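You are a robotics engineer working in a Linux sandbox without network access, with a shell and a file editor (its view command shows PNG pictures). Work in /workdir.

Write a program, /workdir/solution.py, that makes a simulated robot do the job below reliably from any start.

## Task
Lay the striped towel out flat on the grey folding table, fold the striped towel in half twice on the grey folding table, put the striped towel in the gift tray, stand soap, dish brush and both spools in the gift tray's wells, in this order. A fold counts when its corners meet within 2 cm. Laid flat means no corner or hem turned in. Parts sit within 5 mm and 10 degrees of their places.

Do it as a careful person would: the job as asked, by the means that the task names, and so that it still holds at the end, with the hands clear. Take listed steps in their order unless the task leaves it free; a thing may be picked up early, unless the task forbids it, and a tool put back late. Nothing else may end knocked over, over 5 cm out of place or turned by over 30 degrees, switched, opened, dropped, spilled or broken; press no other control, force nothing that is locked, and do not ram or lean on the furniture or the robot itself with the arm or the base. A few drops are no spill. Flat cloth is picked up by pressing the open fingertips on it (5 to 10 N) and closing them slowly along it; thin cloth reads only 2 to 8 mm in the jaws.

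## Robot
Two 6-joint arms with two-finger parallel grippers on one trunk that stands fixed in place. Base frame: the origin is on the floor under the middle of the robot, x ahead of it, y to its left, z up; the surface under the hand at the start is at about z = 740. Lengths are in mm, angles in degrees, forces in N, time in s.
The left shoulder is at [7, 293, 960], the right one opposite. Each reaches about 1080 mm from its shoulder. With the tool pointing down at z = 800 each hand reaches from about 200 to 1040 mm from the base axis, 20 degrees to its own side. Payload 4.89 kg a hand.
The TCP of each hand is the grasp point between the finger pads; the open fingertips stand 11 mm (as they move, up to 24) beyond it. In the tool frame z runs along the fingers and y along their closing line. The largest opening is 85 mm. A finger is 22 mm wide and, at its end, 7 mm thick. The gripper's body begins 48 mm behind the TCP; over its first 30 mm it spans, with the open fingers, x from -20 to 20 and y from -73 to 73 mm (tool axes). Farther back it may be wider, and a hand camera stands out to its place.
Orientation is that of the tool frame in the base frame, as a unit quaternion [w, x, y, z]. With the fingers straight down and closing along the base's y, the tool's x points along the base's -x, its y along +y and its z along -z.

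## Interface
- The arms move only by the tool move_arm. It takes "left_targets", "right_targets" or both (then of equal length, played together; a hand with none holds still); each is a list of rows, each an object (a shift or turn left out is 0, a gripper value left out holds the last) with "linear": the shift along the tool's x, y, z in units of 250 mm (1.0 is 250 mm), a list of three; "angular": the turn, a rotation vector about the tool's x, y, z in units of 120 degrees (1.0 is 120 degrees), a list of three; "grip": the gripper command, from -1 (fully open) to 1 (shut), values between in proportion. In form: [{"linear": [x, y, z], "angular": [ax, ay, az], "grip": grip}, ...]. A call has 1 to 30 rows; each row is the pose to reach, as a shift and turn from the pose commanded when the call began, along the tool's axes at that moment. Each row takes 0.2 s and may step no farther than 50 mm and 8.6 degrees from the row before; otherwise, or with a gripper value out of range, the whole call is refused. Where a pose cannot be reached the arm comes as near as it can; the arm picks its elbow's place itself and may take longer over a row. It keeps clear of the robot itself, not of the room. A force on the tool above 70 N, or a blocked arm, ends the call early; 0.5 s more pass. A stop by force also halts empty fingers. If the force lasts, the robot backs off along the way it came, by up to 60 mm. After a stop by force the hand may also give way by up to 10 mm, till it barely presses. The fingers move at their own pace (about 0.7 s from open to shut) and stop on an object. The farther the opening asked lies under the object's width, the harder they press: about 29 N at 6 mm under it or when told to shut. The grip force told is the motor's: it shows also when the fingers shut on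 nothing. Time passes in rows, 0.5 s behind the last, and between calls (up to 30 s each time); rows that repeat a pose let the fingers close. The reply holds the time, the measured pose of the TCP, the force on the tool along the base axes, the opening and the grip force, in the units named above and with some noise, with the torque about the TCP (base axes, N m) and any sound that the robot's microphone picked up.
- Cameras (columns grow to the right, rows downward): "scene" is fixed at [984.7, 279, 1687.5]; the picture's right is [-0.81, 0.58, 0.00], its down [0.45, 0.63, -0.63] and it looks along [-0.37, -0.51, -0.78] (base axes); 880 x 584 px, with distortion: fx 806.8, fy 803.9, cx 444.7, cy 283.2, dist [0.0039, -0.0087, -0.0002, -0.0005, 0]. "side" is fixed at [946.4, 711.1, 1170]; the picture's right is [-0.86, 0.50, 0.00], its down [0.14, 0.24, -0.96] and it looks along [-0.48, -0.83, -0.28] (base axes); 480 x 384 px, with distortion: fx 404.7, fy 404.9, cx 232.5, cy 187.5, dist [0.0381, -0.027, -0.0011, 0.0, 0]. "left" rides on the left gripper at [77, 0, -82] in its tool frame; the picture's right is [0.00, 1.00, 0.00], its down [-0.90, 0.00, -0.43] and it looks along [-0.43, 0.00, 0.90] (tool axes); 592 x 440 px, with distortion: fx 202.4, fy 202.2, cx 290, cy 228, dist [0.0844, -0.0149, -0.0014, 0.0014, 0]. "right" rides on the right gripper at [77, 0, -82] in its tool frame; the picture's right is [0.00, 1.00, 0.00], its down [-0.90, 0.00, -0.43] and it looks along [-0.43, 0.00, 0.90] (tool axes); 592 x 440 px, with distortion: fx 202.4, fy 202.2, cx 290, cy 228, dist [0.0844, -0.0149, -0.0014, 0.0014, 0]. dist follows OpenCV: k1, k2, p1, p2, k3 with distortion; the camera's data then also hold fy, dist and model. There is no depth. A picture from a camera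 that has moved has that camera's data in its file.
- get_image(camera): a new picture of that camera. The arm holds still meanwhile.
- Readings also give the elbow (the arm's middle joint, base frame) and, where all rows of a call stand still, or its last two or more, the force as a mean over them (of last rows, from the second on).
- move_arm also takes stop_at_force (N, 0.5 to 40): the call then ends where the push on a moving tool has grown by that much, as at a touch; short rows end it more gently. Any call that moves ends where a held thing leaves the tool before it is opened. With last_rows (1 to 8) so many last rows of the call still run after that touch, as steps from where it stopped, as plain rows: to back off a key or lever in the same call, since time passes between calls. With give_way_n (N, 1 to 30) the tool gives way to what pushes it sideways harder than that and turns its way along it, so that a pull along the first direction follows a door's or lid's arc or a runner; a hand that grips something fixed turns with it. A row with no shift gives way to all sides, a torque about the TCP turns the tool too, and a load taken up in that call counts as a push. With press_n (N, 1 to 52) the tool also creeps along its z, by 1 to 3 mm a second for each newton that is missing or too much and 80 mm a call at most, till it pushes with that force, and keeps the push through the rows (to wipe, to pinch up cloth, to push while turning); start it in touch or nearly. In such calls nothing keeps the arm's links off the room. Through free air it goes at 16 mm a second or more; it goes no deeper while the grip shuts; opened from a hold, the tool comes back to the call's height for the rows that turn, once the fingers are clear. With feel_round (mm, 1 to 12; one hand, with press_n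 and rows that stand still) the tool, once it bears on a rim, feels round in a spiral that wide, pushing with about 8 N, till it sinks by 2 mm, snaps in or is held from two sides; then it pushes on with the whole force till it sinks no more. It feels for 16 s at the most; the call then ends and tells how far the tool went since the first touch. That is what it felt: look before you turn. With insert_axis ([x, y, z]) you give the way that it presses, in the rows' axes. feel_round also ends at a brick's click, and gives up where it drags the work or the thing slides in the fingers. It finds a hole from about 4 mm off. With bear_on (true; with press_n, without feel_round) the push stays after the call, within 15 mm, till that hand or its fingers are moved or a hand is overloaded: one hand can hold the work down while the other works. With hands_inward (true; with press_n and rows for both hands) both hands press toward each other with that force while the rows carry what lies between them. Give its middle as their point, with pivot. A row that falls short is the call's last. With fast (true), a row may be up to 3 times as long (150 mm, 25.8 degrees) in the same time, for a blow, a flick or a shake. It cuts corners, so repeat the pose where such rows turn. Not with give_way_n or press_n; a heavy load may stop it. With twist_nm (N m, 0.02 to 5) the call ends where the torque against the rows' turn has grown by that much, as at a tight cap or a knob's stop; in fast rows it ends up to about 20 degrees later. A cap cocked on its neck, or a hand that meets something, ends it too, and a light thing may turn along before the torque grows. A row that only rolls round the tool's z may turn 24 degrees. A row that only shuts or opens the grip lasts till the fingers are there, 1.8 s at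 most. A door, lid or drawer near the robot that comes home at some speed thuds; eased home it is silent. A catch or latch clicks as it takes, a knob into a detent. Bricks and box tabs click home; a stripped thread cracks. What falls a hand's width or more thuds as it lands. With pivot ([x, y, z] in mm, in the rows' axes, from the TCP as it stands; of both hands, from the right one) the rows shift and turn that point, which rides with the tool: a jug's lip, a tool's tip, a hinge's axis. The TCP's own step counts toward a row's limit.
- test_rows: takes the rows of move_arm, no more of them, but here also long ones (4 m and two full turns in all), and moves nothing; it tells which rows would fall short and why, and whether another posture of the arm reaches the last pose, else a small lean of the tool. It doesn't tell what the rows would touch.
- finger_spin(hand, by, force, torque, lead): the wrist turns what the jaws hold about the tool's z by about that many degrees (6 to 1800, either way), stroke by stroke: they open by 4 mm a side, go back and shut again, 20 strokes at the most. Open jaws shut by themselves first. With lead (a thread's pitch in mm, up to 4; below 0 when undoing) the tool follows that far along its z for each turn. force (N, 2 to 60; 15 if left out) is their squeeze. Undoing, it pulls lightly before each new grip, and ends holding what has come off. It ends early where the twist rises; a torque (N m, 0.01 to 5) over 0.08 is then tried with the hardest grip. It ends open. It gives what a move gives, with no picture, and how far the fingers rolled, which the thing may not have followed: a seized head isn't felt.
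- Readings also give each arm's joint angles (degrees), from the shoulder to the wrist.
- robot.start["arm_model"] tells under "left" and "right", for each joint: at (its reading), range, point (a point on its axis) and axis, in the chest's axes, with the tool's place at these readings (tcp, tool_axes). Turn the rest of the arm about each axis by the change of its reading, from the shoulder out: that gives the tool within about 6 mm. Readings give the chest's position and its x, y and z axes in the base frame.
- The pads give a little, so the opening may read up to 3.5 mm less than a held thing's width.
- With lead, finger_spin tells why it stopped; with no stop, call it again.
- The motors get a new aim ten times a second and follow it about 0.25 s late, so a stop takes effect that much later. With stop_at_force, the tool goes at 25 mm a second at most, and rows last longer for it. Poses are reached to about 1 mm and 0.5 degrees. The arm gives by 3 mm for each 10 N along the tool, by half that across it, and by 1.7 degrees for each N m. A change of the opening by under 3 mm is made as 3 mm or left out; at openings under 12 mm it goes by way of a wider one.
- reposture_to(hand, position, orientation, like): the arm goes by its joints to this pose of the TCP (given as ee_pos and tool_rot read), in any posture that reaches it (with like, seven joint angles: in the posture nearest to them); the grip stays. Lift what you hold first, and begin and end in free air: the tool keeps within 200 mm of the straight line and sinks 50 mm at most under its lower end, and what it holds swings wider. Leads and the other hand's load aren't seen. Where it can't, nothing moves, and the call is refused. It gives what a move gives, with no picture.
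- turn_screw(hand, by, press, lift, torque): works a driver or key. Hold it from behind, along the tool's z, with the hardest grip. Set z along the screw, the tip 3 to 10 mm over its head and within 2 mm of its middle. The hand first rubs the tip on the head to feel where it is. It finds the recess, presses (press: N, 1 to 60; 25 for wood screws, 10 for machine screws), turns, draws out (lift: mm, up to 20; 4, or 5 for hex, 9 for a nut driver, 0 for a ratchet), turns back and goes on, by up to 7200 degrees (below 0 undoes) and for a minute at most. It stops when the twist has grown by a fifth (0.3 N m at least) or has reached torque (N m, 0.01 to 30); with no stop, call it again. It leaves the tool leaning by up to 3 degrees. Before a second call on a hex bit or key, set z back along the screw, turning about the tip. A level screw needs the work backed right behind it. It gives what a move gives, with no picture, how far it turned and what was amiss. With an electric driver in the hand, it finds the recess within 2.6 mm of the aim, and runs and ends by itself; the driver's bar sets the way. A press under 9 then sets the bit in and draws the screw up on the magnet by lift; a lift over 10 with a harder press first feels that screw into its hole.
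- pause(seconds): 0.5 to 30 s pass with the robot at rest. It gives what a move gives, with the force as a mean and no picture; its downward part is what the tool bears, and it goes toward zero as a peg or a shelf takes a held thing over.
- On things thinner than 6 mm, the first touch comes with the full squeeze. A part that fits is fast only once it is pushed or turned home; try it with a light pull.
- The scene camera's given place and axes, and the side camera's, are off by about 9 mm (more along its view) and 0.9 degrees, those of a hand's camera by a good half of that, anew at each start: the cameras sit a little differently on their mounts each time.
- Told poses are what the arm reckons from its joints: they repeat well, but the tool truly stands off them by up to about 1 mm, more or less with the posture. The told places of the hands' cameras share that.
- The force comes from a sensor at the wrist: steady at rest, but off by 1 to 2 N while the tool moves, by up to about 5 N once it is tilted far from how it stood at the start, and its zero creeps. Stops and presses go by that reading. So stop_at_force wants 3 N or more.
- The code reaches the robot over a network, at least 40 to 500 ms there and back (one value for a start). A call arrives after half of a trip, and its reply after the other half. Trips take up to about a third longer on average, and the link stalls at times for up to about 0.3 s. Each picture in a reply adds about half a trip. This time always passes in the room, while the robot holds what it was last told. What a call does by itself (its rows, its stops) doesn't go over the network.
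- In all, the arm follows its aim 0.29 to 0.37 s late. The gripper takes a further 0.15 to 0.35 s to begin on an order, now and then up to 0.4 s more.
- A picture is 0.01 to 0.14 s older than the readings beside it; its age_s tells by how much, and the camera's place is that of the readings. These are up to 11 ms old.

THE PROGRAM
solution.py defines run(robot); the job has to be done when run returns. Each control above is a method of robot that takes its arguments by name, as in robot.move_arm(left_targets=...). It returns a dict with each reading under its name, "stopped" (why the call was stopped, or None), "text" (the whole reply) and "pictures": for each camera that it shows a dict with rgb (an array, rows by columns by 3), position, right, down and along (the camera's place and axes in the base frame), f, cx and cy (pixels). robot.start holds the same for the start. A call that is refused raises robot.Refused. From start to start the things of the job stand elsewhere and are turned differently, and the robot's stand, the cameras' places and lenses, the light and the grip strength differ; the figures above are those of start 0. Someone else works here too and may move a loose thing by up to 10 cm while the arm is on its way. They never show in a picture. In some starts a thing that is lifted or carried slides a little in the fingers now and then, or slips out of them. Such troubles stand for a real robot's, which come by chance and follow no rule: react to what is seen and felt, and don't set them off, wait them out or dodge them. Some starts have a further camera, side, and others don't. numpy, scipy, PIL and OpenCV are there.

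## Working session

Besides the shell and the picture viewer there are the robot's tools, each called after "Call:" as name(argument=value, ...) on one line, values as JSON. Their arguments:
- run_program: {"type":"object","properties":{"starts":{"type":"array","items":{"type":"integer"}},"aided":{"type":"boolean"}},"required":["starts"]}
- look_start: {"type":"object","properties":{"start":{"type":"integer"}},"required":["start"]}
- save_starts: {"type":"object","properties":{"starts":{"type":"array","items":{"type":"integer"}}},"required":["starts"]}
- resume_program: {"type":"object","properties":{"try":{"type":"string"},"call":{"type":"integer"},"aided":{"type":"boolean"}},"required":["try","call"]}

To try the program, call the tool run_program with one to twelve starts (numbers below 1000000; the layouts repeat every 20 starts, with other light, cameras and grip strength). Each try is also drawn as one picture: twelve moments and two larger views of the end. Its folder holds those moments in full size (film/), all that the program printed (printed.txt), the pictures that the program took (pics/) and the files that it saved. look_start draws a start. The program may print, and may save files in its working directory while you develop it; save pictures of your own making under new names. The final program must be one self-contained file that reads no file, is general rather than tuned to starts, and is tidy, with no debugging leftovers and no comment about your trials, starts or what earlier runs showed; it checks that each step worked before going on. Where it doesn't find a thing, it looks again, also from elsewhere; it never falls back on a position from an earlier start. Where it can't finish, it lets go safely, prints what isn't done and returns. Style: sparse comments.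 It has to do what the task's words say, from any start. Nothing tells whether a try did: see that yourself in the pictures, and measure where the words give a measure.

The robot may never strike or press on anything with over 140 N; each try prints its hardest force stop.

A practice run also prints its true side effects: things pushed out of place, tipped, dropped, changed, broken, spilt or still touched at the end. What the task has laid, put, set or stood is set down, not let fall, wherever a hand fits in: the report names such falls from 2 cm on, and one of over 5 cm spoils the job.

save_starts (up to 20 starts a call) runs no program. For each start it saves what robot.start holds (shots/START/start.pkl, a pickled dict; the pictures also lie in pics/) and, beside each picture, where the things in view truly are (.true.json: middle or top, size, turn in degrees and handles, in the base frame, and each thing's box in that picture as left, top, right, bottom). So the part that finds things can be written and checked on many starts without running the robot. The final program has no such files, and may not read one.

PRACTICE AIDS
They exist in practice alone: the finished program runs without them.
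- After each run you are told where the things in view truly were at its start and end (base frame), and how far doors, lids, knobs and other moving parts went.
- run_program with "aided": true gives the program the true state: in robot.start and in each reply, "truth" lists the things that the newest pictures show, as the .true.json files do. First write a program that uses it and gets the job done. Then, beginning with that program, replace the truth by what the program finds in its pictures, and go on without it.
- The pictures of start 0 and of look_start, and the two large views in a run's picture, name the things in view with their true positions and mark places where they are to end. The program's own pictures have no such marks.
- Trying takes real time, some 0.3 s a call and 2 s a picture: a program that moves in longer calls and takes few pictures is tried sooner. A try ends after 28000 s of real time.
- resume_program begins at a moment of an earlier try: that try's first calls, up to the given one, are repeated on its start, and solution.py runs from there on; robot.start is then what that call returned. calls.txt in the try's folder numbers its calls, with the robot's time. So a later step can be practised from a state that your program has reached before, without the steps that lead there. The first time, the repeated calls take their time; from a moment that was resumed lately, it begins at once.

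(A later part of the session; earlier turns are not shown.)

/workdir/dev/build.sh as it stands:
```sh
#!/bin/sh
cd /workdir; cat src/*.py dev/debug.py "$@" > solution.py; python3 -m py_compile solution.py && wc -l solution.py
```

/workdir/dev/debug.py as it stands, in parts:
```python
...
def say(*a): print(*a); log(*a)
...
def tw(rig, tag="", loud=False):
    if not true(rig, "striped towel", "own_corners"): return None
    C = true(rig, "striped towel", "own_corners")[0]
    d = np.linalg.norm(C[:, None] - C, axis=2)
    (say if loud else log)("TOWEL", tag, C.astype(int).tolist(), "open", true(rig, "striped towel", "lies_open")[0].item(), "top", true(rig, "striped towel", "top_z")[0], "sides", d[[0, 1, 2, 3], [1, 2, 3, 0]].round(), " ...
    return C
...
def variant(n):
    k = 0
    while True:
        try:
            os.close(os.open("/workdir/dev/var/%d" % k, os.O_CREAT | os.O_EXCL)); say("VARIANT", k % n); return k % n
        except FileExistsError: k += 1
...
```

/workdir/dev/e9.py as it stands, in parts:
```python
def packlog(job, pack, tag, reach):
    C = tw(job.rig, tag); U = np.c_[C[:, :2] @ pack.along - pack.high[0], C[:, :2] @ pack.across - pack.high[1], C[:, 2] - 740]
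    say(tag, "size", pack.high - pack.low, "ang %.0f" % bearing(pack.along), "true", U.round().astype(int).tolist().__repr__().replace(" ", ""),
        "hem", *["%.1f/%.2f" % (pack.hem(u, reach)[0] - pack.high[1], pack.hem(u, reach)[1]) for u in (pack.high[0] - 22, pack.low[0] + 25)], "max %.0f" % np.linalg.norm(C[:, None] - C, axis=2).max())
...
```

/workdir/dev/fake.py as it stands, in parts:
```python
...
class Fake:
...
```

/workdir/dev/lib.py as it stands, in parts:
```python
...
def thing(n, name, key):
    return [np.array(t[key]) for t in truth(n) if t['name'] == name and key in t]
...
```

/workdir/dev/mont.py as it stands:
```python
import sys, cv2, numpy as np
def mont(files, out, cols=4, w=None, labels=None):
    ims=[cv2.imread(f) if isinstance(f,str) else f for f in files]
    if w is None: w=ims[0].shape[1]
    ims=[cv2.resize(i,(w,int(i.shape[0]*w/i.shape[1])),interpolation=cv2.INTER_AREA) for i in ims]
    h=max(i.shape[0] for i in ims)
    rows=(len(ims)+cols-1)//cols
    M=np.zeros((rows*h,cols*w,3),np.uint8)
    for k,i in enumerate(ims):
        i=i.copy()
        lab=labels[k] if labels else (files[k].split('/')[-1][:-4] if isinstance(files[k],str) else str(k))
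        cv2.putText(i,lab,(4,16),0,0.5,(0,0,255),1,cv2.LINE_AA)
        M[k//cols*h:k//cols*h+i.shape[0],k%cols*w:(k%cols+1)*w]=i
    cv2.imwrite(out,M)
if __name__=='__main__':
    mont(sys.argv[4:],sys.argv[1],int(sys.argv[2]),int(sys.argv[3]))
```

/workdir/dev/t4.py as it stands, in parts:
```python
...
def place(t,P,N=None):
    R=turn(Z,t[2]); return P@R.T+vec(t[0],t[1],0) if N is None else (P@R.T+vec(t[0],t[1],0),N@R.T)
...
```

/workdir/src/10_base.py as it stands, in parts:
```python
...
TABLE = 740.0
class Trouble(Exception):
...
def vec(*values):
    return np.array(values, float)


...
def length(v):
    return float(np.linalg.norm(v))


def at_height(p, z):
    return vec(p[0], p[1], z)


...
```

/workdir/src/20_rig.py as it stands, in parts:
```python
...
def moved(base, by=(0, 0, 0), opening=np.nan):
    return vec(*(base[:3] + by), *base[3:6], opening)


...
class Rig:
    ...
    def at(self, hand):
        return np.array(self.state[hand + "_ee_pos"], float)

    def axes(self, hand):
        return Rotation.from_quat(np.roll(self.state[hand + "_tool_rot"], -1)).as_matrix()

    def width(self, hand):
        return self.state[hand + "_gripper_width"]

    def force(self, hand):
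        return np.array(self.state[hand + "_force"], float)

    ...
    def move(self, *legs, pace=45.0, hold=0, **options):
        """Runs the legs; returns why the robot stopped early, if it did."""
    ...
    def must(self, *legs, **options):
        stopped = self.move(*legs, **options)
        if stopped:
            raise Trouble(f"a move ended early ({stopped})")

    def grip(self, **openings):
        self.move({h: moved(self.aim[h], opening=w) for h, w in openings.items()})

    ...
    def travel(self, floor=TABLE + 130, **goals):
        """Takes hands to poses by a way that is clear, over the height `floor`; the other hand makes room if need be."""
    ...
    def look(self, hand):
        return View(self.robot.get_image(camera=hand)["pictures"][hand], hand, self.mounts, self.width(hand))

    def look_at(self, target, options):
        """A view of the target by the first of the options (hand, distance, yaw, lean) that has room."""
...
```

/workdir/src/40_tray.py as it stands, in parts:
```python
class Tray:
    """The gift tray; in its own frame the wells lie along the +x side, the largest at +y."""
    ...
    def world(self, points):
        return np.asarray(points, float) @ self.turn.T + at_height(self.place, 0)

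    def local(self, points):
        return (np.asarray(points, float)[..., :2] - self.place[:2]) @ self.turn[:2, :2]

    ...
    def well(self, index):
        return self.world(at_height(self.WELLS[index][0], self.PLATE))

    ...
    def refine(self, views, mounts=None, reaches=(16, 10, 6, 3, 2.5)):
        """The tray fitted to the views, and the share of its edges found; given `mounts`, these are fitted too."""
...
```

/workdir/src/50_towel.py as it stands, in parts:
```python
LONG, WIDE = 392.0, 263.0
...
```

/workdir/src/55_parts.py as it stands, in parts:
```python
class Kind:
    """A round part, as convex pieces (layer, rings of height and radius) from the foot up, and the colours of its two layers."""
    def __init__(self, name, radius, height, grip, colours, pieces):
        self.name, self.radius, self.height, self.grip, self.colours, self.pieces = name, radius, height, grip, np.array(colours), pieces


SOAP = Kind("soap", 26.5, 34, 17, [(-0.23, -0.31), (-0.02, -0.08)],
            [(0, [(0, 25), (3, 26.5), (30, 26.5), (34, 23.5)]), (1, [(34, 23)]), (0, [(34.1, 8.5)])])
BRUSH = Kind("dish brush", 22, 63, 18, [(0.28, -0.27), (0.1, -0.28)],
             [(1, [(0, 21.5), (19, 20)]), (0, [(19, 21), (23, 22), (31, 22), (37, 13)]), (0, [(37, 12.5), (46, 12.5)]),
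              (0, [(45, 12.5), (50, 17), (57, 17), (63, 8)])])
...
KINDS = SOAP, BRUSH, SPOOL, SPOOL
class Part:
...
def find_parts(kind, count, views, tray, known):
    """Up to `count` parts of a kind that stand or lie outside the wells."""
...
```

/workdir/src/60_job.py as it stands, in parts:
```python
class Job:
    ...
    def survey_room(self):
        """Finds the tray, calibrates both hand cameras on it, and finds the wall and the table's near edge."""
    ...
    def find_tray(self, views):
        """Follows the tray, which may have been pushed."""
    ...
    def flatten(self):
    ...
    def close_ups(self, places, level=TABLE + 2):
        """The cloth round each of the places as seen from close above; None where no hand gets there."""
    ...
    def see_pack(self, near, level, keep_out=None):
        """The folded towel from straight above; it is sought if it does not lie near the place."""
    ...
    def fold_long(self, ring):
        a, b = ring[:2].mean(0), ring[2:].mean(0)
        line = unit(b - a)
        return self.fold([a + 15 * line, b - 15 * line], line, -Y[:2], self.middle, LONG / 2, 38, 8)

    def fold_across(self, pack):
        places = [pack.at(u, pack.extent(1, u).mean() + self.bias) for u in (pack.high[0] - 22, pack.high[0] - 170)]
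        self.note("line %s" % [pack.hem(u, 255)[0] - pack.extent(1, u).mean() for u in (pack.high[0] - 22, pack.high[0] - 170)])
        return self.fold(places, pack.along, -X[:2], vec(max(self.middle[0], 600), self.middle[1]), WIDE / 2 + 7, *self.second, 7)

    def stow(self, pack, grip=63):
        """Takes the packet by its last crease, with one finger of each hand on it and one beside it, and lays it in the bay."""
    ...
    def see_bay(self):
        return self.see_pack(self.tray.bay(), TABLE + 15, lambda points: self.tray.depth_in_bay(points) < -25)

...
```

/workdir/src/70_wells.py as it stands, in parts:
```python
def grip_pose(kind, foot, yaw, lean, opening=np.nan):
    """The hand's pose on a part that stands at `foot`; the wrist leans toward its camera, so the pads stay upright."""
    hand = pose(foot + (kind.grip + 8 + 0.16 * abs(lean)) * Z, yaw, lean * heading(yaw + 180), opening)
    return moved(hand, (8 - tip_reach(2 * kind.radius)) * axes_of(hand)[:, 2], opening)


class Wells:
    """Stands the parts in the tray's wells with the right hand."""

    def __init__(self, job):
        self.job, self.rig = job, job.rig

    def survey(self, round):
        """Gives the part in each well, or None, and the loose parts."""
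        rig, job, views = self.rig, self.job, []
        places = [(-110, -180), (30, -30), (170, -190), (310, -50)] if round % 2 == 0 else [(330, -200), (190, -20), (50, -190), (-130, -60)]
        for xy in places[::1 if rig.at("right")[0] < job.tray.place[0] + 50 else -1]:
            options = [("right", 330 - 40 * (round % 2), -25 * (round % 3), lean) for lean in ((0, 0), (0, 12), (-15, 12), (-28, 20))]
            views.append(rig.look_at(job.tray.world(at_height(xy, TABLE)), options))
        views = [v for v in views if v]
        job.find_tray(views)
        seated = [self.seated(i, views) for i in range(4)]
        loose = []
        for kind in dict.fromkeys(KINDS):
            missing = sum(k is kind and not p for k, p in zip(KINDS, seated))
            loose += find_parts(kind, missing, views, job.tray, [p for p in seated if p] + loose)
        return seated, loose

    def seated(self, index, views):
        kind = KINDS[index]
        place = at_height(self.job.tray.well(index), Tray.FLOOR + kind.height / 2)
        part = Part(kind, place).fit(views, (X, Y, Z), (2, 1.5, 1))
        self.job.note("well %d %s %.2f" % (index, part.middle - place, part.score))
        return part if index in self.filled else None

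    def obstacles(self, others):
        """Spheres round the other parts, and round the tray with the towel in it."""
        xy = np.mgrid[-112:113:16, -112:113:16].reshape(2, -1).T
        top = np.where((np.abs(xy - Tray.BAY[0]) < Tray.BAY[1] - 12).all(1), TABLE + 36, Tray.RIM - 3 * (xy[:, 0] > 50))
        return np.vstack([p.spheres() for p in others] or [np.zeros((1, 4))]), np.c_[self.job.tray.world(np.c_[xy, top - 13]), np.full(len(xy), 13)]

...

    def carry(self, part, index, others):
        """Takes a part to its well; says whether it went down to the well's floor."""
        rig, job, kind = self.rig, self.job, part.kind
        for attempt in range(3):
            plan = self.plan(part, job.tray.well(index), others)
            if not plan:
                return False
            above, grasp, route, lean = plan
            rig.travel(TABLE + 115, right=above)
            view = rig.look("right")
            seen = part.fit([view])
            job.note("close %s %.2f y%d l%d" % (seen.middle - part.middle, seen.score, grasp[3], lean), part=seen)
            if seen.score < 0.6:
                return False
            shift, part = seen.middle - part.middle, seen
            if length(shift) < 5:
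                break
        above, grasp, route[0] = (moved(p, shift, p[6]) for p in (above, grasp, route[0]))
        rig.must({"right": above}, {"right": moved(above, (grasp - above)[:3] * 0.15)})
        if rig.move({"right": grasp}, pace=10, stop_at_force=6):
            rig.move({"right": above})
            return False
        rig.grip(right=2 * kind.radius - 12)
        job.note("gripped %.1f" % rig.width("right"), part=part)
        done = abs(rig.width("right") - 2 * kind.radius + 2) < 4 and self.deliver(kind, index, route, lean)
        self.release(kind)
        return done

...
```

```bash
cd /workdir; python3 - <<'EOF'
def sub(path, old, new, count=1):
    s = open(path).read()
    assert s.count(old) >= 1, (path, old)
    open(path, 'w').write(s.replace(old, new, count))
P = 'src/55_parts.py'
sub(P, """np.array(colours), pieces

""", """np.array(colours), pieces

    def above(self, level):
        pieces = [(layer, [(max(z, level), r) for z, r in rings]) for layer, rings in self.pieces if rings[-1][0] > level]
        return Kind(self.name, self.radius, self.height, self.grip, self.colours, pieces)

""")
W = 'src/70_wells.py'
s = open(W).read()
a, b = s.index("    def __init__(self, job)"), s.index("    def obstacles(")
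s = s[:a] + '''    def __init__(self, job):
        self.job, self.rig = job, job.rig
        self.tried, self.felt, self.seated = [False] * 4, [0] * 4, [None] * 4

    def survey(self, count):
        """Checks the wells and gives the loose parts; each count looks from other places."""
        rig, job, views = self.rig, self.job, []
        places = [(330, -200), (190, -20), (50, -190), (-130, -60)] if count % 2 else [(-110, -180), (30, -30), (170, -190), (310, -50)]
        for xy in sorted(places, reverse=bool(rig.at("right")[0] > job.tray.place[0] + 50)):
            options = [("right", 330 - 40 * (count % 2), -25 * (count % 3), lean) for lean in ((0, 0), (0, 12), (-15, 12), (-28, 20))]
            views.append(rig.look_at(job.tray.world(at_height(xy, TABLE)), options))
        views = [v for v in views if v]
        job.find_tray(views)
        for i, kind in enumerate(KINDS):
            part = self.in_well(i)
            shows = self.felt[i] and Part(kind.above(Tray.PLATE - Tray.FLOOR), part.middle).fit(views, (X, Y, Z), (2, 1.5, 1)).score > 0.17
            self.seated[i] = part if shows or self.felt[i] > 1 else None
        loose = []
        for kind in dict.fromkeys(KINDS):
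            missing = sum(k is kind and not p for k, p in zip(KINDS, self.seated))
            loose += find_parts(kind, missing, views, job.tray, [p for p in self.seated if p] + loose)
        return loose

    def in_well(self, index):
        return Part(KINDS[index], at_height(self.job.tray.well(index), Tray.FLOOR + KINDS[index].height / 2))

''' + s[b:]
a = s.index("    def carry(")
s = s[:a] + '''    def holds(self, kind):
        return abs(self.rig.width("right") - 2 * kind.radius + 2) < 4

    def carry(self, part, index, others, unseen=False):
        """Takes a part to its well, or back if it does not go in; says whether it went down to the well's floor."""
        rig, job, kind = self.rig, self.job, part.kind
        for _ in range(3):
            plan = self.plan(part, job.tray.well(index), others)
            if not plan:
                return False
            above, grasp, route, lean = plan
            rig.travel(TABLE + 115, right=above)
            seen = part if unseen else part.fit([rig.look("right")])
            job.note("close %s %.2f y%d l%d" % (seen.middle - part.middle, seen.score, grasp[3], lean), part=seen)
            if seen.score < 0.6 and not unseen:
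                return False
            shift, part = seen.middle - part.middle, seen
            if length(shift) < 5:
                break
        above, grasp, route[0] = (moved(p, shift, p[6]) for p in (above, grasp, route[0]))
        rig.must({"right": above}, {"right": moved(above, (grasp - above)[:3] * 0.15)})
        if rig.move({"right": grasp}, pace=10, stop_at_force=6):
            rig.move({"right": above})
            return False
        rig.grip(right=2 * kind.radius - 12)
        job.note("gripped %.1f" % rig.width("right"), part=part)
        done = self.holds(kind) and not rig.move({"right": route[0]}, pace=12) and self.deliver(kind, index, route, lean)
        self.release(kind)
        return done

    def deliver(self, kind, index, route, lean):
        rig, job = self.rig, self.job
        if rig.move(*({"right": p} for p in route[1:]), pace=20, hold=1) or not self.holds(kind):
            return False
        tray, fit = job.tray.refine([rig.look("right")], reaches=(6, 4, 2.5, 2))
        job.note("hover %s %.2f" % (tray.place - job.tray.place, fit), kind=kind, foot=rig.at("right") - grip_pose(kind, 0 * Z, route[-1][3], lean)[:3])
        if fit > 0.35 and length(tray.place - job.tray.place) < 8:
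            job.tray = tray
        seat = grip_pose(kind, at_height(job.tray.well(index), Tray.FLOOR), route[-1][3], lean)
        self.tried[index] = True
        rig.must({"right": moved(seat, (route[-1][2] - seat[2]) * Z)}, hold=1)
        rig.move({"right": moved(seat, -3 * Z)}, pace=3, stop_at_force=4)
        job.note("down %s" % (rig.at("right") - seat[:3]))
        if rig.at("right")[2] > seat[2] + 4:
            rig.move({"right": moved(rig.aim["right"])}, hold=2, press_n=8, feel_round=5, insert_axis=(-rig.axes("right")[2]).tolist())
            job.note("felt %s %s" % (rig.at("right") - seat[:3], rig.state["text"].split("chest axes")[1][60:400]))
        if rig.at("right")[2] > seat[2] + 4 and self.holds(kind):
            rig.move(*({"right": p} for p in route[::-1] if np.allclose(length(p[4:6]), abs(lean))), pace=15)
            return False
        return self.holds(kind)

    def release(self, kind):
        """Lowers a part that is still held until it stands, then opens and lifts the hand."""
        rig = self.rig
        if self.holds(kind) and rig.force("right")[2] < 2:
            rig.move({"right": moved(rig.aim["right"], (TABLE + 28 - rig.aim["right"][2]) * Z)}, pace=4, stop_at_force=4)
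        rig.grip(right=2 * kind.radius + 10)
        rig.move({"right": moved(rig.aim["right"], 25 * Z)}, {"right": moved(rig.aim["right"], 80 * Z)}, pace=15)

    def fill(self):
        stalls = 0
        for count in range(24):
            loose = self.survey(count)
            self.job.note("survey %s %s" % ([bool(p) for p in self.seated], [(p.kind.name, p.middle.round().tolist(), round(float(p.score), 2)) for p in loose]))
            if all(self.seated):
                return
            index = next(i for i in (0, 1, 3, 2) if not self.seated[i])
            parts = sorted((p for p in loose if p.kind is KINDS[index]), key=lambda p: -p.middle[0])
            # A part that shows nowhere else may be stuck in its well.
            unseen = not parts and self.tried[index] and stalls % 2 == 1
            part = self.in_well(index) if unseen else parts[stalls % len(parts)] if parts else None
            done = bool(part) and self.carry(part, index, [p for p in self.seated + loose if p and p is not part], unseen)
            self.felt[index] += done and (unseen or not self.felt[index])
            stalls = 0 if done else stalls + 1
        raise Trouble("not all parts could be stood in their wells")
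'''
open(W, 'w').write(s)
EOF
cat > dev/e14.py <<'EOF'
def run(robot):
    job = Job(robot); rig = job.rig
    k = variant(6)
    job.two_stage = k % 3 == 1; job.second = [(66, 12), (82, 10), (82, 8)][k % 3]; job.bias = 3; job.stow_to = (7, 0)[k % 2]
    try:
        job.survey_room()
        with open("job.pkl", "wb") as f: pickle.dump((job.tray.place, rig.mounts, rig.wall, job.edge, job.middle, rig.aim), f)
        fl = job.note
        def note(tag, *a, **kw):
            if rig.state["clock"] > 750 and tag.startswith("flatten"): raise Trouble("time cap")
            fl(tag, *a, **kw)
        job.note = note
        ring = job.flatten(); C = tw(rig, "FLAT"); say("FLAT %.0f" % rig.state["clock"])
        pack = job.see_pack(job.fold_long(ring), TABLE + 5); packlog(job, pack, "F1", 255)
        if abs(pack.size[0] - 195) > 25: return
        pack = job.see_pack(job.fold_across(pack), TABLE + 10); packlog(job, pack, "F2", 112)
        if pack.size[1] > 150: return
        job.close_ups([pack.at(u, pack.high[1]) for u in (pack.low[0], pack.high[0])], TABLE + 7)
        job.stow(pack)
        pack = job.see_bay()
        if pack is None: return say("not in bay")
        packlog(job, pack, "TRAY", 50); say("in bay", job.tray.local(pack.middle) - Tray.BAY[0])
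        job.close_ups([pack.at(u, pack.high[1]) for u in (pack.low[0], pack.high[0])], TABLE + 12)
        job.parts_mode = True
        rig.travel(left=rig.HOME["left"])
        w = Wells(job); sv = w.survey
        def survey(r):
            if r > 7: raise Trouble("enough")
            return sv(r)
        w.survey = survey
        w.fill(); rig.travel(**rig.HOME); say("DONE %.0f" % rig.state["clock"])
    except Trouble as e: say(e)
EOF
cat dev/fake.py | head -70; cat dev/t18.py
```

```text
# kinematic stand-in for dry runs
class Fake:
    class Refused(Exception): pass
    def __init__(s, n):
        s.start = pickle.load(open(f'/workdir/shots/{n}/start.pkl', 'rb')); s.s = dict(s.start); s.arms = {h: Arm(s.start, h) for h in HANDS}
    def move_arm(s, **kw):
        st = dict(s.s); st['stopped'] = None
        for h in HANDS:
            rows = kw.get(h + '_targets')
            if not rows: continue
            assert len(rows) <= 30
            p0 = np.array(st[h + '_ee_pos']); R0 = Rotation.from_quat(np.roll(st[h + '_tool_rot'], -1)).as_matrix()
            q = np.array(st[h + '_joint angles'])[Arm.JOINTS]; lp, lR = p0, R0
            for r in rows:
                p = p0 + R0 @ np.array(r['linear']) * 250; R = R0 @ Rotation.from_rotvec(np.radians(r['angular']) * 120).as_matrix()
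                assert length(p - lp) <= 50 and np.degrees(Rotation.from_matrix(lR.T @ R).magnitude()) <= 8.6, (p - lp, np.degrees(Rotation.from_matrix(lR.T @ R).magnitude()))
                lp, lR = p, R
                lean = -unit(R[:2, 2]) * np.degrees(np.arccos(np.clip(-R[2, 2], -1, 1)))
                yaw = bearing((turn((lean[1], -lean[0], 0), length(lean)) @ R)[:, 1]) - 90
                q2 = s.arms[h].solve(pose(p, yaw, lean), q)
                if q2 is None: print('fake: unreachable', h, p, yaw, lean)
                else: q = q2
            st[h + '_ee_pos'] = p; st[h + '_tool_rot'] = np.roll(Rotation.from_matrix(R).as_quat(), 1); st[h + '_joint angles'] = np.insert(q, 2, 0)
            st[h + '_gripper_width'] = max((1 - rows[-1]['grip']) * 42.5, 2.5)
        st['clock'] = st['clock'] + 0.2 * len(rows or kw['left_targets']) + 0.7
        s.s = st
        return st
    def get_image(s, camera): return s.start
exec(open('/workdir/dev/lib.py').read())
exec(open('/workdir/dev/fake.py').read())
r=Fake(12); job=Job(r); rig=job.rig; rig.wall=-700
rig.travel(left=pose((585,152,905),-90,opening=9),right=pose((585,2,905),90,opening=9))
for x,y,z,l in ((711,-187,890,0),(702,-222,906,0),(711,-237,890,0),(680,-237,890,0),(711,-237,890,-15),(760,-187,890,0),(711,-287,890,0),(680,-287,890,-15),(549,-287,780,0),(549,-237,780,0),(400,-237,890,0)):
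    g={"left":pose((x,y,z),-90,(l,0)),"right":pose((x,y-150,z),90,(l,0))}
    print(x,y,z,l,'%.0f'%rig.clearance(g,skip=1),[rig.arms[h].solve(g[h],rig.joints(h)) for h in HANDS])
print(rig.arms['left'].range.tolist())
```

```bash
cd /workdir; cat > dev/t21.py <<'EOF'
exec(open('/workdir/dev/lib.py').read())
exec(open('/workdir/dev/fake.py').read())
seen=set()
for n in range(20):
    c=thing(n,'gift tray','centre')[0]; T=thing(n,'grey folding table','top')[0]
    key=tuple(c[:2].round(-1))
    if key in seen: continue
    seen.add(key)
    r=Fake(n); job=Job(r); rig=job.rig; rig.wall=T[1]-695; job.edge=T[0]-350; rig.back=job.edge+690
    job.tray=Tray(c[0],c[1],0); job.middle=vec(np.clip(560, job.edge + 200, job.edge + 330), c[1] + 126 + LONG / 2 + 65)
    job.two_stage=True; job.second=(82,10); job.bias=3; job.stow_to=7
    job.note=lambda tag,*a,**k: print('   ',tag,end='') if 'stow drag' in tag or tag=='laid' else None
    class P(Pack):
        def __init__(s,m,size): s.along,s.across=vec(0,1),vec(1,0); s.low=m[::-1]-size/2; s.high=m[::-1]+size/2
        def hem(s,u,r): return s.high[1],1
        def extent(s,a,u): return vec(s.low[1],s.high[1])
    t=time.time(); print(n,c[:2],end=' ')
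    ring=job.middle+vec(WIDE,LONG)/2*np.array([(1,-1),(1,1),(-1,1),(-1,-1)])
    m=job.fold_long(ring); print(m-job.middle,end=' ')
    m=job.fold_across(P(m,vec(195,265))); print(m,end=' ')
    job.stow(P(m,vec(196,120))); print(' %.1fs'%(time.time()-t))
EOF
python3 dev/t21.py
```

```text
0 [ 542. -312.]     laid[0. 0.]     laid[600.  75.]     stow drag 45 lean 0 2.2s
1 [ 592. -262.]     laid[0. 0.]     laid[600. 125.]     stow drag 45 lean 0 2.2s
3 [ 642. -262.]     laid[0. 0.]     laid[638. 125.]     stow drag 45 lean 12 2.2s
4 [ 542. -262.]     laid[0. 0.]     laid[600. 125.]     stow drag 45 lean 0 2.2s
7 [ 492. -312.]     laid[0. 0.]     laid[600.  75.]     stow drag 45 lean 0 2.1s
12 [ 592. -312.]     laid[0. 0.]     laid[600.  75.]     stow drag 45 lean 12 2.2s
13 [ 592. -362.]     laidfake: unreachable left [704.5 -54.9 839.7] 0.0 [ -0. -40.]
fake: unreachable left [704.5 -54.9 870. ] 0.0 [ -0. -40.]
[ 0. 40.]     laid[600.  25.]     stow drag 45 lean 24 2.2s
14 [ 492. -262.]     laid[0. 0.]     laid[600. 125.]     stow drag 45 lean 0 2.1s
16 [ 442. -262.]     laid[0. 0.]     laid[600. 125.]     stow drag 45 lean 0 2.1s
```

```bash
cd /workdir; rm -f dev/var/*; sh dev/build.sh dev/e14.py
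```

```text
1483 solution.py
```

Call:
run_program(starts=[42,43,44,45,47,49,50,52,53,54,56,58], aided=true)

```text
start 42: the program crashed; ended at 312 s after 156 calls; force stops 0; side effects: none; picture: runs/043_start42/film.png
truly, at the start (base frame, mm): striped towel middle [537.0, 15.0, 762.0], its own corners [[460.0, 127.0, 741.0], [566.0, 61.0, 741.0], [478.0, -38.0, 756.0], [626.0, 54.0, 742.0]], 22% lying open; grey folding table top [688.0, 53.0, 740.0], turned -90.0 degrees; gift tray top [508.0, -312.0, 745.0], turned -90.0 degrees; round soap middle [749.0, -568.0, 757.0], turned 105.0 degrees; dish brush middle [601.0, -586.0, 771.0], turned -84.0 degrees; yarn spool middle [527.0, -500.0, 765.0], turned -33.0 degrees; yarn spool middle [894.0, -323.0, 765.0], turned -30.0 degrees; gift tray middle [542.0, -312.0, 752.0], turned -90.0 degrees
truly, at the end (base frame, mm): striped towel middle [556.0, 88.0, 743.0], its own corners [[424.0, 181.0, 746.0], [423.0, 181.0, 744.0], [689.0, 183.0, 741.0], [690.0, 181.0, 742.0]], 50% lying open; grey folding table top [688.0, 53.0, 740.0], turned -90.0 degrees; gift tray top [508.0, -312.0, 745.0], turned -90.0 degrees; round soap middle [749.0, -568.0, 757.0], turned 105.0 degrees; dish brush middle [601.0, -586.0, 771.0], turned -84.0 degrees; yarn spool middle [527.0, -500.0, 765.0], turned -33.0 degrees; yarn spool middle [894.0, -323.0, 765.0], turned -30.0 degrees; folded baby jumper middle [523.0, 605.0, 802.0], turned -90.0 degrees; folded baby jumper middle [524.0, 601.0, 777.0], turned -89.0 degrees; folded baby jumper middle [528.0, 605.0, 752.0], turned -91.0 degrees; gift tray middle [542.0, -312.0, 752.0], turned -90.0 degrees
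VARIANT 1
FLAT 278
Traceback (most recent call last):
  File "solution.py", line 1465, in run
    pack = job.see_pack(job.fold_long(ring), TABLE + 5); packlog(job, pack, "F1", 255)
                                                         ^^^^^^^
NameError: name 'packlog' is not defined

start 43: the program crashed; ended at 551 s after 347 calls; force stops 0; side effects: none; picture: runs/043_start43/film.png
truly, at the start (base frame, mm): striped towel middle [665.0, 1.0, 764.0], its own corners [[622.0, 120.0, 741.0], [712.0, 42.0, 741.0], [582.0, -105.0, 763.0], [713.0, 42.0, 743.0]], 25% lying open; grey folding table top [788.0, 103.0, 740.0], turned -90.0 degrees; gift tray top [608.0, -262.0, 745.0], turned -90.0 degrees; round soap middle [809.0, -458.0, 757.0], turned 72.0 degrees; dish brush middle [586.0, -489.0, 771.0], turned -163.0 degrees; yarn spool middle [506.0, -483.0, 765.0], turned -162.0 degrees; yarn spool middle [728.0, -487.0, 765.0], turned -148.0 degrees; gift tray middle [642.0, -262.0, 752.0], turned -90.0 degrees
truly, at the end (base frame, mm): striped towel middle [632.0, 136.0, 744.0], its own corners [[770.0, 226.0, 743.0], [759.0, 233.0, 744.0], [496.0, 226.0, 749.0], [508.0, 229.0, 741.0]], 50% lying open; grey folding table top [788.0, 103.0, 740.0], turned -90.0 degrees; gift tray top [608.0, -262.0, 745.0], turned -90.0 degrees; round soap middle [809.0, -458.0, 757.0], turned 72.0 degrees; dish brush middle [586.0, -489.0, 771.0], turned -163.0 degrees; yarn spool middle [506.0, -483.0, 765.0], turned -162.0 degrees; yarn spool middle [728.0, -487.0, 765.0], turned -148.0 degrees; folded baby jumper middle [624.0, 655.0, 802.0], turned -90.0 degrees; folded baby jumper middle [624.0, 651.0, 777.0], turned -89.0 degrees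; folded baby jumper middle [628.0, 655.0, 752.0], turned -91.0 degrees; gift tray middle [642.0, -262.0, 752.0], turned -90.0 degrees
VARIANT 4
FLAT 520
Traceback (most recent call last):
  File "solution.py", line 1465, in run
    pack = job.see_pack(job.fold_long(ring), TABLE + 5); packlog(job, pack, "F1", 255)
                                                         ^^^^^^^
NameError: name 'packlog' is not defined

start 44: the program crashed; ended at 351 s after 151 calls; force stops 0; side effects: none; picture: runs/043_start44/film.png
truly, at the start (base frame, mm): striped towel middle [488.0, 21.0, 760.0], its own corners [[451.0, 143.0, 741.0], [535.0, 71.0, 741.0], [397.0, -31.0, 762.0], [589.0, 65.0, 741.0]], 27% lying open; grey folding table top [688.0, 103.0, 740.0], turned -90.0 degrees; gift tray top [508.0, -262.0, 745.0], turned -90.0 degrees; round soap middle [760.0, -429.0, 757.0], turned 94.0 degrees; dish brush middle [665.0, -501.0, 771.0], turned 72.0 degrees; yarn spool middle [390.0, -474.0, 765.0], turned 177.0 degrees; yarn spool middle [509.0, -494.0, 765.0], turned 98.0 degrees; gift tray middle [542.0, -262.0, 752.0], turned -90.0 degrees
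truly, at the end (base frame, mm): striped towel middle [560.0, 138.0, 743.0], its own corners [[427.0, 234.0, 743.0], [427.0, 232.0, 741.0], [690.0, 229.0, 741.0], [692.0, 233.0, 750.0]], 51% lying open; grey folding table top [688.0, 103.0, 740.0], turned -90.0 degrees; gift tray top [508.0, -262.0, 745.0], turned -90.0 degrees; round soap middle [760.0, -429.0, 757.0], turned 94.0 degrees; dish brush middle [665.0, -501.0, 771.0], turned 72.0 degrees; yarn spool middle [390.0, -474.0, 765.0], turned 177.0 degrees; yarn spool middle [509.0, -494.0, 765.0], turned 98.0 degrees; folded baby jumper middle [524.0, 655.0, 802.0], turned -90.0 degrees; folded baby jumper middle [524.0, 651.0, 777.0], turned -89.0 degrees; folded baby jumper middle [528.0, 655.0, 752.0], turned -91.0 degrees; gift tray middle [542.0, -262.0, 752.0], turned -90.0 degrees
VARIANT 4
FLAT 311
Traceback (most recent call last):
  File "solution.py", line 1465, in run
    pack = job.see_pack(job.fold_long(ring), TABLE + 5); packlog(job, pack, "F1", 255)
                                                         ^^^^^^^
NameError: name 'packlog' is not defined

start 45: the program crashed; ended at 579 s after 238 calls; force stops 0; side effects: none; picture: runs/043_start45/film.png
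truly, at the start (base frame, mm): striped towel middle [613.0, 53.0, 764.0], its own corners [[554.0, 149.0, 741.0], [664.0, 82.0, 741.0], [523.0, -2.0, 741.0], [615.0, 146.0, 763.0]], 19% lying open; grey folding table top [738.0, 103.0, 740.0], turned -90.0 degrees; gift tray top [558.0, -262.0, 745.0], turned -90.0 degrees; round soap middle [822.0, -436.0, 757.0], turned 140.0 degrees; dish brush middle [583.0, -441.0, 771.0], turned -10.0 degrees; yarn spool middle [517.0, -545.0, 765.0], turned -147.0 degrees; yarn spool middle [750.0, -428.0, 765.0], turned -102.0 degrees; gift tray middle [592.0, -262.0, 752.0], turned -90.0 degrees
truly, at the end (base frame, mm): striped towel middle [589.0, 134.0, 743.0], its own corners [[724.0, 223.0, 741.0], [717.0, 228.0, 756.0], [458.0, 230.0, 743.0], [461.0, 223.0, 745.0]], 51% lying open; grey folding table top [738.0, 103.0, 740.0], turned -90.0 degrees; gift tray top [564.0, -276.0, 745.0], turned -95.0 degrees; round soap middle [822.0, -436.0, 757.0], turned 140.0 degrees; dish brush middle [583.0, -441.0, 771.0], turned -10.0 degrees; yarn spool middle [517.0, -545.0, 765.0], turned -147.0 degrees; yarn spool middle [750.0, -428.0, 765.0], turned -102.0 degrees; folded baby jumper middle [574.0, 655.0, 802.0], turned -90.0 degrees; folded baby jumper middle [574.0, 651.0, 777.0], turned -89.0 degrees; folded baby jumper middle [578.0, 655.0, 752.0], turned -91.0 degrees
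VARIANT 0
FLAT 540
Traceback (most recent call last):
  File "solution.py", line 1465, in run
    pack = job.see_pack(job.fold_long(ring), TABLE + 5); packlog(job, pack, "F1", 255)
                                                         ^^^^^^^
NameError: name 'packlog' is not defined

start 47: the program crashed; ended at 454 s after 246 calls; force stops 0; side effects: none; picture: runs/043_start47/film.png
truly, at the start (base frame, mm): striped towel middle [447.0, 17.0, 761.0], its own corners [[352.0, 93.0, 741.0], [469.0, 75.0, 741.0], [401.0, -38.0, 755.0], [473.0, 103.0, 742.0]], 24% lying open; grey folding table top [638.0, 53.0, 740.0], turned -90.0 degrees; gift tray top [458.0, -312.0, 745.0], turned -90.0 degrees; round soap middle [598.0, -587.0, 757.0], turned -42.0 degrees; dish brush middle [496.0, -564.0, 771.0], turned 122.0 degrees; yarn spool middle [387.0, -500.0, 765.0], turned -5.0 degrees; yarn spool middle [768.0, -408.0, 765.0], turned 103.0 degrees; gift tray middle [492.0, -312.0, 752.0], turned -90.0 degrees
truly, at the end (base frame, mm): striped towel middle [561.0, 86.0, 744.0], its own corners [[685.0, 137.0, 741.0], [693.0, 173.0, 749.0], [427.0, 184.0, 744.0], [431.0, 181.0, 742.0]], 50% lying open; grey folding table top [638.0, 53.0, 740.0], turned -90.0 degrees; gift tray top [458.0, -312.0, 745.0], turned -90.0 degrees; round soap middle [598.0, -587.0, 757.0], turned -42.0 degrees; dish brush middle [496.0, -564.0, 771.0], turned 122.0 degrees; yarn spool middle [387.0, -500.0, 765.0], turned -5.0 degrees; yarn spool middle [768.0, -408.0, 765.0], turned 103.0 degrees; folded baby jumper middle [473.0, 605.0, 802.0], turned -90.0 degrees; folded baby jumper middle [474.0, 601.0, 777.0], turned -89.0 degrees; folded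 baby jumper middle [478.0, 605.0, 752.0], turned -91.0 degrees; gift tray middle [492.0, -312.0, 752.0], turned -90.0 degrees
truly, parts that move: right window handle turns from 0 (shut) to 90 (open) degrees: 0 at the start, 0 to 0 on the way, 0 at the end
VARIANT 0
FLAT 418
Traceback (most recent call last):
  File "solution.py", line 1465, in run
    pack = job.see_pack(job.fold_long(ring), TABLE + 5); packlog(job, pack, "F1", 255)
                                                         ^^^^^^^
NameError: name 'packlog' is not defined

start 49: the program ran to its end; ended at 765 s after 459 calls; force stops 0; side effects: none; picture: runs/043_start49/film.png
truly, at the start (base frame, mm): striped towel middle [579.0, -21.0, 762.0], its own corners [[502.0, 84.0, 741.0], [603.0, 45.0, 741.0], [506.0, -117.0, 747.0], [662.0, 24.0, 741.0]], 23% lying open; grey folding table top [738.0, 103.0, 740.0], turned -90.0 degrees; gift tray top [558.0, -262.0, 745.0], turned -90.0 degrees; round soap middle [860.0, -472.0, 757.0], turned 157.0 degrees; dish brush middle [774.0, -472.0, 771.0], turned 66.0 degrees; yarn spool middle [621.0, -457.0, 765.0], turned -164.0 degrees; yarn spool middle [425.0, -507.0, 765.0], turned -87.0 degrees; gift tray middle [592.0, -262.0, 752.0], turned -90.0 degrees
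truly, at the end (base frame, mm): striped towel middle [580.0, 137.0, 742.0], its own corners [[706.0, 335.0, 741.0], [710.0, -59.0, 741.0], [448.0, -60.0, 745.0], [466.0, 306.0, 756.0]], 100% lying open; grey folding table top [738.0, 103.0, 740.0], turned -90.0 degrees; gift tray top [558.0, -262.0, 745.0], turned -90.0 degrees; round soap middle [860.0, -472.0, 757.0], turned 157.0 degrees; dish brush middle [774.0, -472.0, 771.0], turned 66.0 degrees; yarn spool middle [621.0, -457.0, 765.0], turned -164.0 degrees; yarn spool middle [425.0, -507.0, 765.0], turned -87.0 degrees; gift tray middle [592.0, -262.0, 752.0], turned -90.0 degrees; yellow baby jumper middle [928.0, 479.0, 765.0], its own corners (two of the hem, then the upper outer ends) [[887.0, 550.0, 742.0], [994.0, 368.0, 745.0], [979.0, 508.0, 744.0], [971.0, 507.0, 741.0]], the middle of its top edge [965.0, 535.0, 755.0], 21% lying open
VARIANT 2
time cap

start 50: the program crashed; ended at 214 s after 106 calls; force stops 0; side effects: none; picture: runs/043_start50/film.png
truly, at the start (base frame, mm): striped towel middle [679.0, 23.0, 763.0], its own corners [[588.0, 102.0, 741.0], [705.0, 79.0, 741.0], [634.0, -40.0, 750.0], [679.0, 105.0, 749.0]], 24% lying open; grey folding table top [788.0, 103.0, 740.0], turned -90.0 degrees; gift tray top [608.0, -262.0, 745.0], turned -90.0 degrees; round soap middle [721.0, -455.0, 757.0], turned -1.0 degrees; dish brush middle [634.0, -451.0, 771.0], turned 141.0 degrees; yarn spool middle [475.0, -424.0, 765.0], turned 78.0 degrees; yarn spool middle [817.0, -415.0, 765.0], turned 93.0 degrees; gift tray middle [642.0, -262.0, 752.0], turned -90.0 degrees
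truly, at the end (base frame, mm): striped towel middle [641.0, 137.0, 743.0], its own corners [[504.0, 232.0, 745.0], [509.0, 230.0, 743.0], [775.0, 227.0, 741.0], [772.0, 234.0, 745.0]], 52% lying open; grey folding table top [788.0, 103.0, 740.0], turned -90.0 degrees; gift tray top [608.0, -262.0, 745.0], turned -90.0 degrees; round soap middle [721.0, -455.0, 757.0], turned -1.0 degrees; dish brush middle [634.0, -451.0, 771.0], turned 141.0 degrees; yarn spool middle [475.0, -424.0, 765.0], turned 78.0 degrees; yarn spool middle [817.0, -415.0, 765.0], turned 93.0 degrees; folded baby jumper middle [624.0, 655.0, 802.0], turned -90.0 degrees; folded baby jumper middle [624.0, 651.0, 777.0], turned -89.0 degrees; folded baby jumper middle [628.0, 655.0, 752.0], turned -91.0 degrees; gift tray middle [642.0, -262.0, 752.0], turned -90.0 degrees
truly, parts that move: right window handle turns from 0 (shut) to 90 (open) degrees: 0 at the start, 0 to 0 on the way, 0 at the end
VARIANT 3
FLAT 176
Traceback (most recent call last):
  File "solution.py", line 1465, in run
    pack = job.see_pack(job.fold_long(ring), TABLE + 5); packlog(job, pack, "F1", 255)
                                                         ^^^^^^^
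NameError: name 'packlog' is not defined

start 52: the program crashed; ended at 801 s after 382 calls; force stops 1, the hardest at 70 N; side effects: none; picture: runs/043_start52/film.png
truly, at the start (base frame, mm): striped towel middle [501.0, -56.0, 761.0], its own corners [[408.0, 29.0, 741.0], [539.0, 2.0, 741.0], [439.0, -143.0, 742.0], [522.0, 18.0, 744.0]], 22% lying open; grey folding table top [738.0, 53.0, 740.0], turned -90.0 degrees; gift tray top [558.0, -312.0, 745.0], turned -90.0 degrees; round soap middle [745.0, -512.0, 757.0], turned -103.0 degrees; dish brush middle [447.0, -489.0, 771.0], turned 93.0 degrees; yarn spool middle [525.0, -550.0, 765.0], turned -8.0 degrees; yarn spool middle [859.0, -541.0, 765.0], turned -146.0 degrees; gift tray middle [592.0, -312.0, 752.0], turned -90.0 degrees
truly, at the end (base frame, mm): striped towel middle [585.0, 87.0, 743.0], its own corners [[718.0, 180.0, 741.0], [710.0, 139.0, 741.0], [450.0, 153.0, 741.0], [456.0, 183.0, 741.0]], 50% lying open; grey folding table top [738.0, 53.0, 740.0], turned -90.0 degrees; gift tray top [558.0, -312.0, 745.0], turned -90.0 degrees; round soap middle [745.0, -512.0, 757.0], turned -103.0 degrees; dish brush middle [447.0, -489.0, 771.0], turned 93.0 degrees; yarn spool middle [525.0, -550.0, 765.0], turned -8.0 degrees; yarn spool middle [859.0, -541.0, 765.0], turned -146.0 degrees; folded baby jumper middle [573.0, 605.0, 802.0], turned -90.0 degrees; folded baby jumper middle [574.0, 601.0, 777.0], turned -89.0 degrees; folded baby jumper middle [578.0, 605.0, 752.0], turned -91.0 degrees; gift tray middle [592.0, -312.0, 752.0], turned -90.0 degrees
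truly, parts that move: right window handle turns from 0 (shut) to 90 (open) degrees: 0 at the start, 0 to 0 on the way, 0 at the end
VARIANT 2
FLAT 763
Traceback (most recent call last):
  File "solution.py", line 1465, in run
    pack = job.see_pack(job.fold_long(ring), TABLE + 5); packlog(job, pack, "F1", 255)
                                                         ^^^^^^^
NameError: name 'packlog' is not defined

start 53: the program crashed; ended at 219 s after 116 calls; force stops 0; side effects: none; picture: runs/043_start53/film.png
truly, at the start (base frame, mm): striped towel middle [611.0, -18.0, 767.0], its own corners [[547.0, 82.0, 741.0], [664.0, 14.0, 741.0], [549.0, -84.0, 741.0], [647.0, 41.0, 747.0]], 18% lying open; grey folding table top [738.0, 3.0, 740.0], turned -90.0 degrees; gift tray top [558.0, -362.0, 745.0], turned -90.0 degrees; round soap middle [837.0, -449.0, 757.0], turned -93.0 degrees; dish brush middle [895.0, -533.0, 771.0], turned 164.0 degrees; yarn spool middle [729.0, -585.0, 765.0], turned -127.0 degrees; yarn spool middle [602.0, -597.0, 765.0], turned 14.0 degrees; gift tray middle [592.0, -362.0, 752.0], turned -90.0 degrees
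truly, at the end (base frame, mm): striped towel middle [583.0, 77.0, 743.0], its own corners [[449.0, 173.0, 745.0], [453.0, 171.0, 741.0], [716.0, 170.0, 743.0], [714.0, 170.0, 758.0]], 50% lying open; grey folding table top [738.0, 3.0, 740.0], turned -90.0 degrees; gift tray top [558.0, -362.0, 745.0], turned -90.0 degrees; round soap middle [837.0, -449.0, 757.0], turned -93.0 degrees; dish brush middle [895.0, -533.0, 771.0], turned 164.0 degrees; yarn spool middle [729.0, -585.0, 765.0], turned -127.0 degrees; yarn spool middle [602.0, -597.0, 765.0], turned 14.0 degrees; folded baby jumper middle [573.0, 555.0, 802.0], turned -90.0 degrees; folded baby jumper middle [574.0, 551.0, 777.0], turned -89.0 degrees; folded baby jumper middle [578.0, 555.0, 752.0], turned -91.0 degrees
truly, parts that move: right window handle turns from 0 (shut) to 90 (open) degrees: 0 at the start, 0 to 0 on the way, 0 at the end
VARIANT 3
FLAT 182
Traceback (most recent call last):
  File "solution.py", line 1465, in run
    pack = job.see_pack(job.fold_long(ring), TABLE + 5); packlog(job, pack, "F1", 255)
                                                         ^^^^^^^
NameError: name 'packlog' is not defined

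start 54: the program crashed; ended at 709 s after 363 calls; force stops 0; side effects: none; picture: runs/043_start54/film.png
truly, at the start (base frame, mm): striped towel middle [521.0, 50.0, 761.0], its own corners [[480.0, 169.0, 741.0], [570.0, 93.0, 741.0], [422.0, -39.0, 757.0], [588.0, 82.0, 741.0]], 24% lying open; grey folding table top [638.0, 103.0, 740.0], turned -90.0 degrees; gift tray top [458.0, -262.0, 745.0], turned -90.0 degrees; round soap middle [609.0, -467.0, 757.0], turned 44.0 degrees; dish brush middle [699.0, -271.0, 771.0], turned 170.0 degrees; yarn spool middle [524.0, -466.0, 765.0], turned -144.0 degrees; yarn spool middle [444.0, -507.0, 765.0], turned 44.0 degrees; gift tray middle [492.0, -262.0, 752.0], turned -90.0 degrees
truly, at the end (base frame, mm): striped towel middle [557.0, 137.0, 744.0], its own corners [[690.0, 232.0, 741.0], [683.0, 230.0, 743.0], [424.0, 232.0, 742.0], [425.0, 228.0, 741.0]], 51% lying open; grey folding table top [638.0, 103.0, 740.0], turned -90.0 degrees; gift tray top [458.0, -262.0, 745.0], turned -90.0 degrees; round soap middle [609.0, -467.0, 757.0], turned 44.0 degrees; dish brush middle [699.0, -271.0, 771.0], turned 170.0 degrees; yarn spool middle [524.0, -466.0, 765.0], turned -144.0 degrees; yarn spool middle [444.0, -507.0, 765.0], turned 44.0 degrees; folded baby jumper middle [474.0, 655.0, 802.0], turned -90.0 degrees; folded baby jumper middle [474.0, 651.0, 777.0], turned -89.0 degrees; folded baby jumper middle [478.0, 655.0, 752.0], turned -91.0 degrees; gift tray middle [492.0, -262.0, 752.0], turned -90.0 degrees
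VARIANT 5
FLAT 665
Traceback (most recent call last):
  File "solution.py", line 1465, in run
    pack = job.see_pack(job.fold_long(ring), TABLE + 5); packlog(job, pack, "F1", 255)
                                                         ^^^^^^^
NameError: name 'packlog' is not defined

start 56: the program ran to its end; ended at 764 s after 403 calls; force stops 0; side effects: none; picture: runs/043_start56/film.png
truly, at the start (base frame, mm): striped towel middle [380.0, 97.0, 761.0], its own corners [[328.0, 194.0, 742.0], [419.0, 141.0, 741.0], [303.0, -19.0, 763.0], [408.0, 165.0, 758.0]], 24% lying open; grey folding table top [588.0, 103.0, 740.0], turned -90.0 degrees; gift tray top [408.0, -262.0, 745.0], turned -90.0 degrees; round soap middle [726.0, -487.0, 757.0], turned -135.0 degrees; dish brush middle [344.0, -446.0, 771.0], turned 128.0 degrees; yarn spool middle [679.0, -409.0, 765.0], turned -119.0 degrees; yarn spool middle [516.0, -478.0, 765.0], turned -159.0 degrees; gift tray middle [442.0, -262.0, 752.0], turned -90.0 degrees
truly, at the end (base frame, mm): striped towel middle [557.0, 116.0, 742.0], its own corners [[428.0, 318.0, 743.0], [427.0, -76.0, 747.0], [685.0, -79.0, 743.0], [687.0, 304.0, 741.0]], 97% lying open; grey folding table top [588.0, 103.0, 740.0], turned -90.0 degrees; gift tray top [408.0, -262.0, 745.0], turned -90.0 degrees; round soap middle [726.0, -487.0, 757.0], turned -135.0 degrees; dish brush middle [344.0, -446.0, 771.0], turned 128.0 degrees; yarn spool middle [679.0, -409.0, 765.0], turned -119.0 degrees; yarn spool middle [516.0, -478.0, 765.0], turned -159.0 degrees; gift tray middle [442.0, -262.0, 752.0], turned -90.0 degrees
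VARIANT 5
time cap

start 58: the program crashed; ended at 316 s after 214 calls; force stops 0; side effects: none; picture: runs/043_start58/film.png
truly, at the start (base frame, mm): striped towel middle [563.0, 39.0, 761.0], its own corners [[527.0, 159.0, 741.0], [626.0, 87.0, 741.0], [493.0, 8.0, 746.0], [642.0, 60.0, 745.0]], 23% lying open; grey folding table top [738.0, 53.0, 740.0], turned -90.0 degrees; gift tray top [558.0, -312.0, 745.0], turned -90.0 degrees; round soap middle [610.0, -581.0, 757.0], turned 8.0 degrees; dish brush middle [551.0, -494.0, 771.0], turned -170.0 degrees; yarn spool middle [421.0, -390.0, 765.0], turned -70.0 degrees; yarn spool middle [763.0, -531.0, 765.0], turned 59.0 degrees; gift tray middle [592.0, -312.0, 752.0], turned -90.0 degrees
truly, at the end (base frame, mm): striped towel middle [590.0, 88.0, 742.0], its own corners [[723.0, 184.0, 751.0], [717.0, 170.0, 748.0], [459.0, 182.0, 741.0], [459.0, 185.0, 742.0]], 51% lying open; grey folding table top [738.0, 53.0, 740.0], turned -90.0 degrees; gift tray top [558.0, -312.0, 745.0], turned -90.0 degrees; round soap middle [610.0, -581.0, 757.0], turned 8.0 degrees; dish brush middle [551.0, -494.0, 771.0], turned -170.0 degrees; yarn spool middle [421.0, -390.0, 765.0], turned -70.0 degrees; yarn spool middle [763.0, -531.0, 765.0], turned 59.0 degrees; folded baby jumper middle [573.0, 605.0, 802.0], turned -90.0 degrees; folded baby jumper middle [574.0, 601.0, 777.0], turned -89.0 degrees; folded baby jumper middle [578.0, 605.0, 752.0], turned -91.0 degrees; gift tray middle [592.0, -312.0, 752.0], turned -90.0 degrees
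VARIANT 1
FLAT 282
Traceback (most recent call last):
  File "solution.py", line 1465, in run
    pack = job.see_pack(job.fold_long(ring), TABLE + 5); packlog(job, pack, "F1", 255)
                                                         ^^^^^^^
NameError: name 'packlog' is not defined
```

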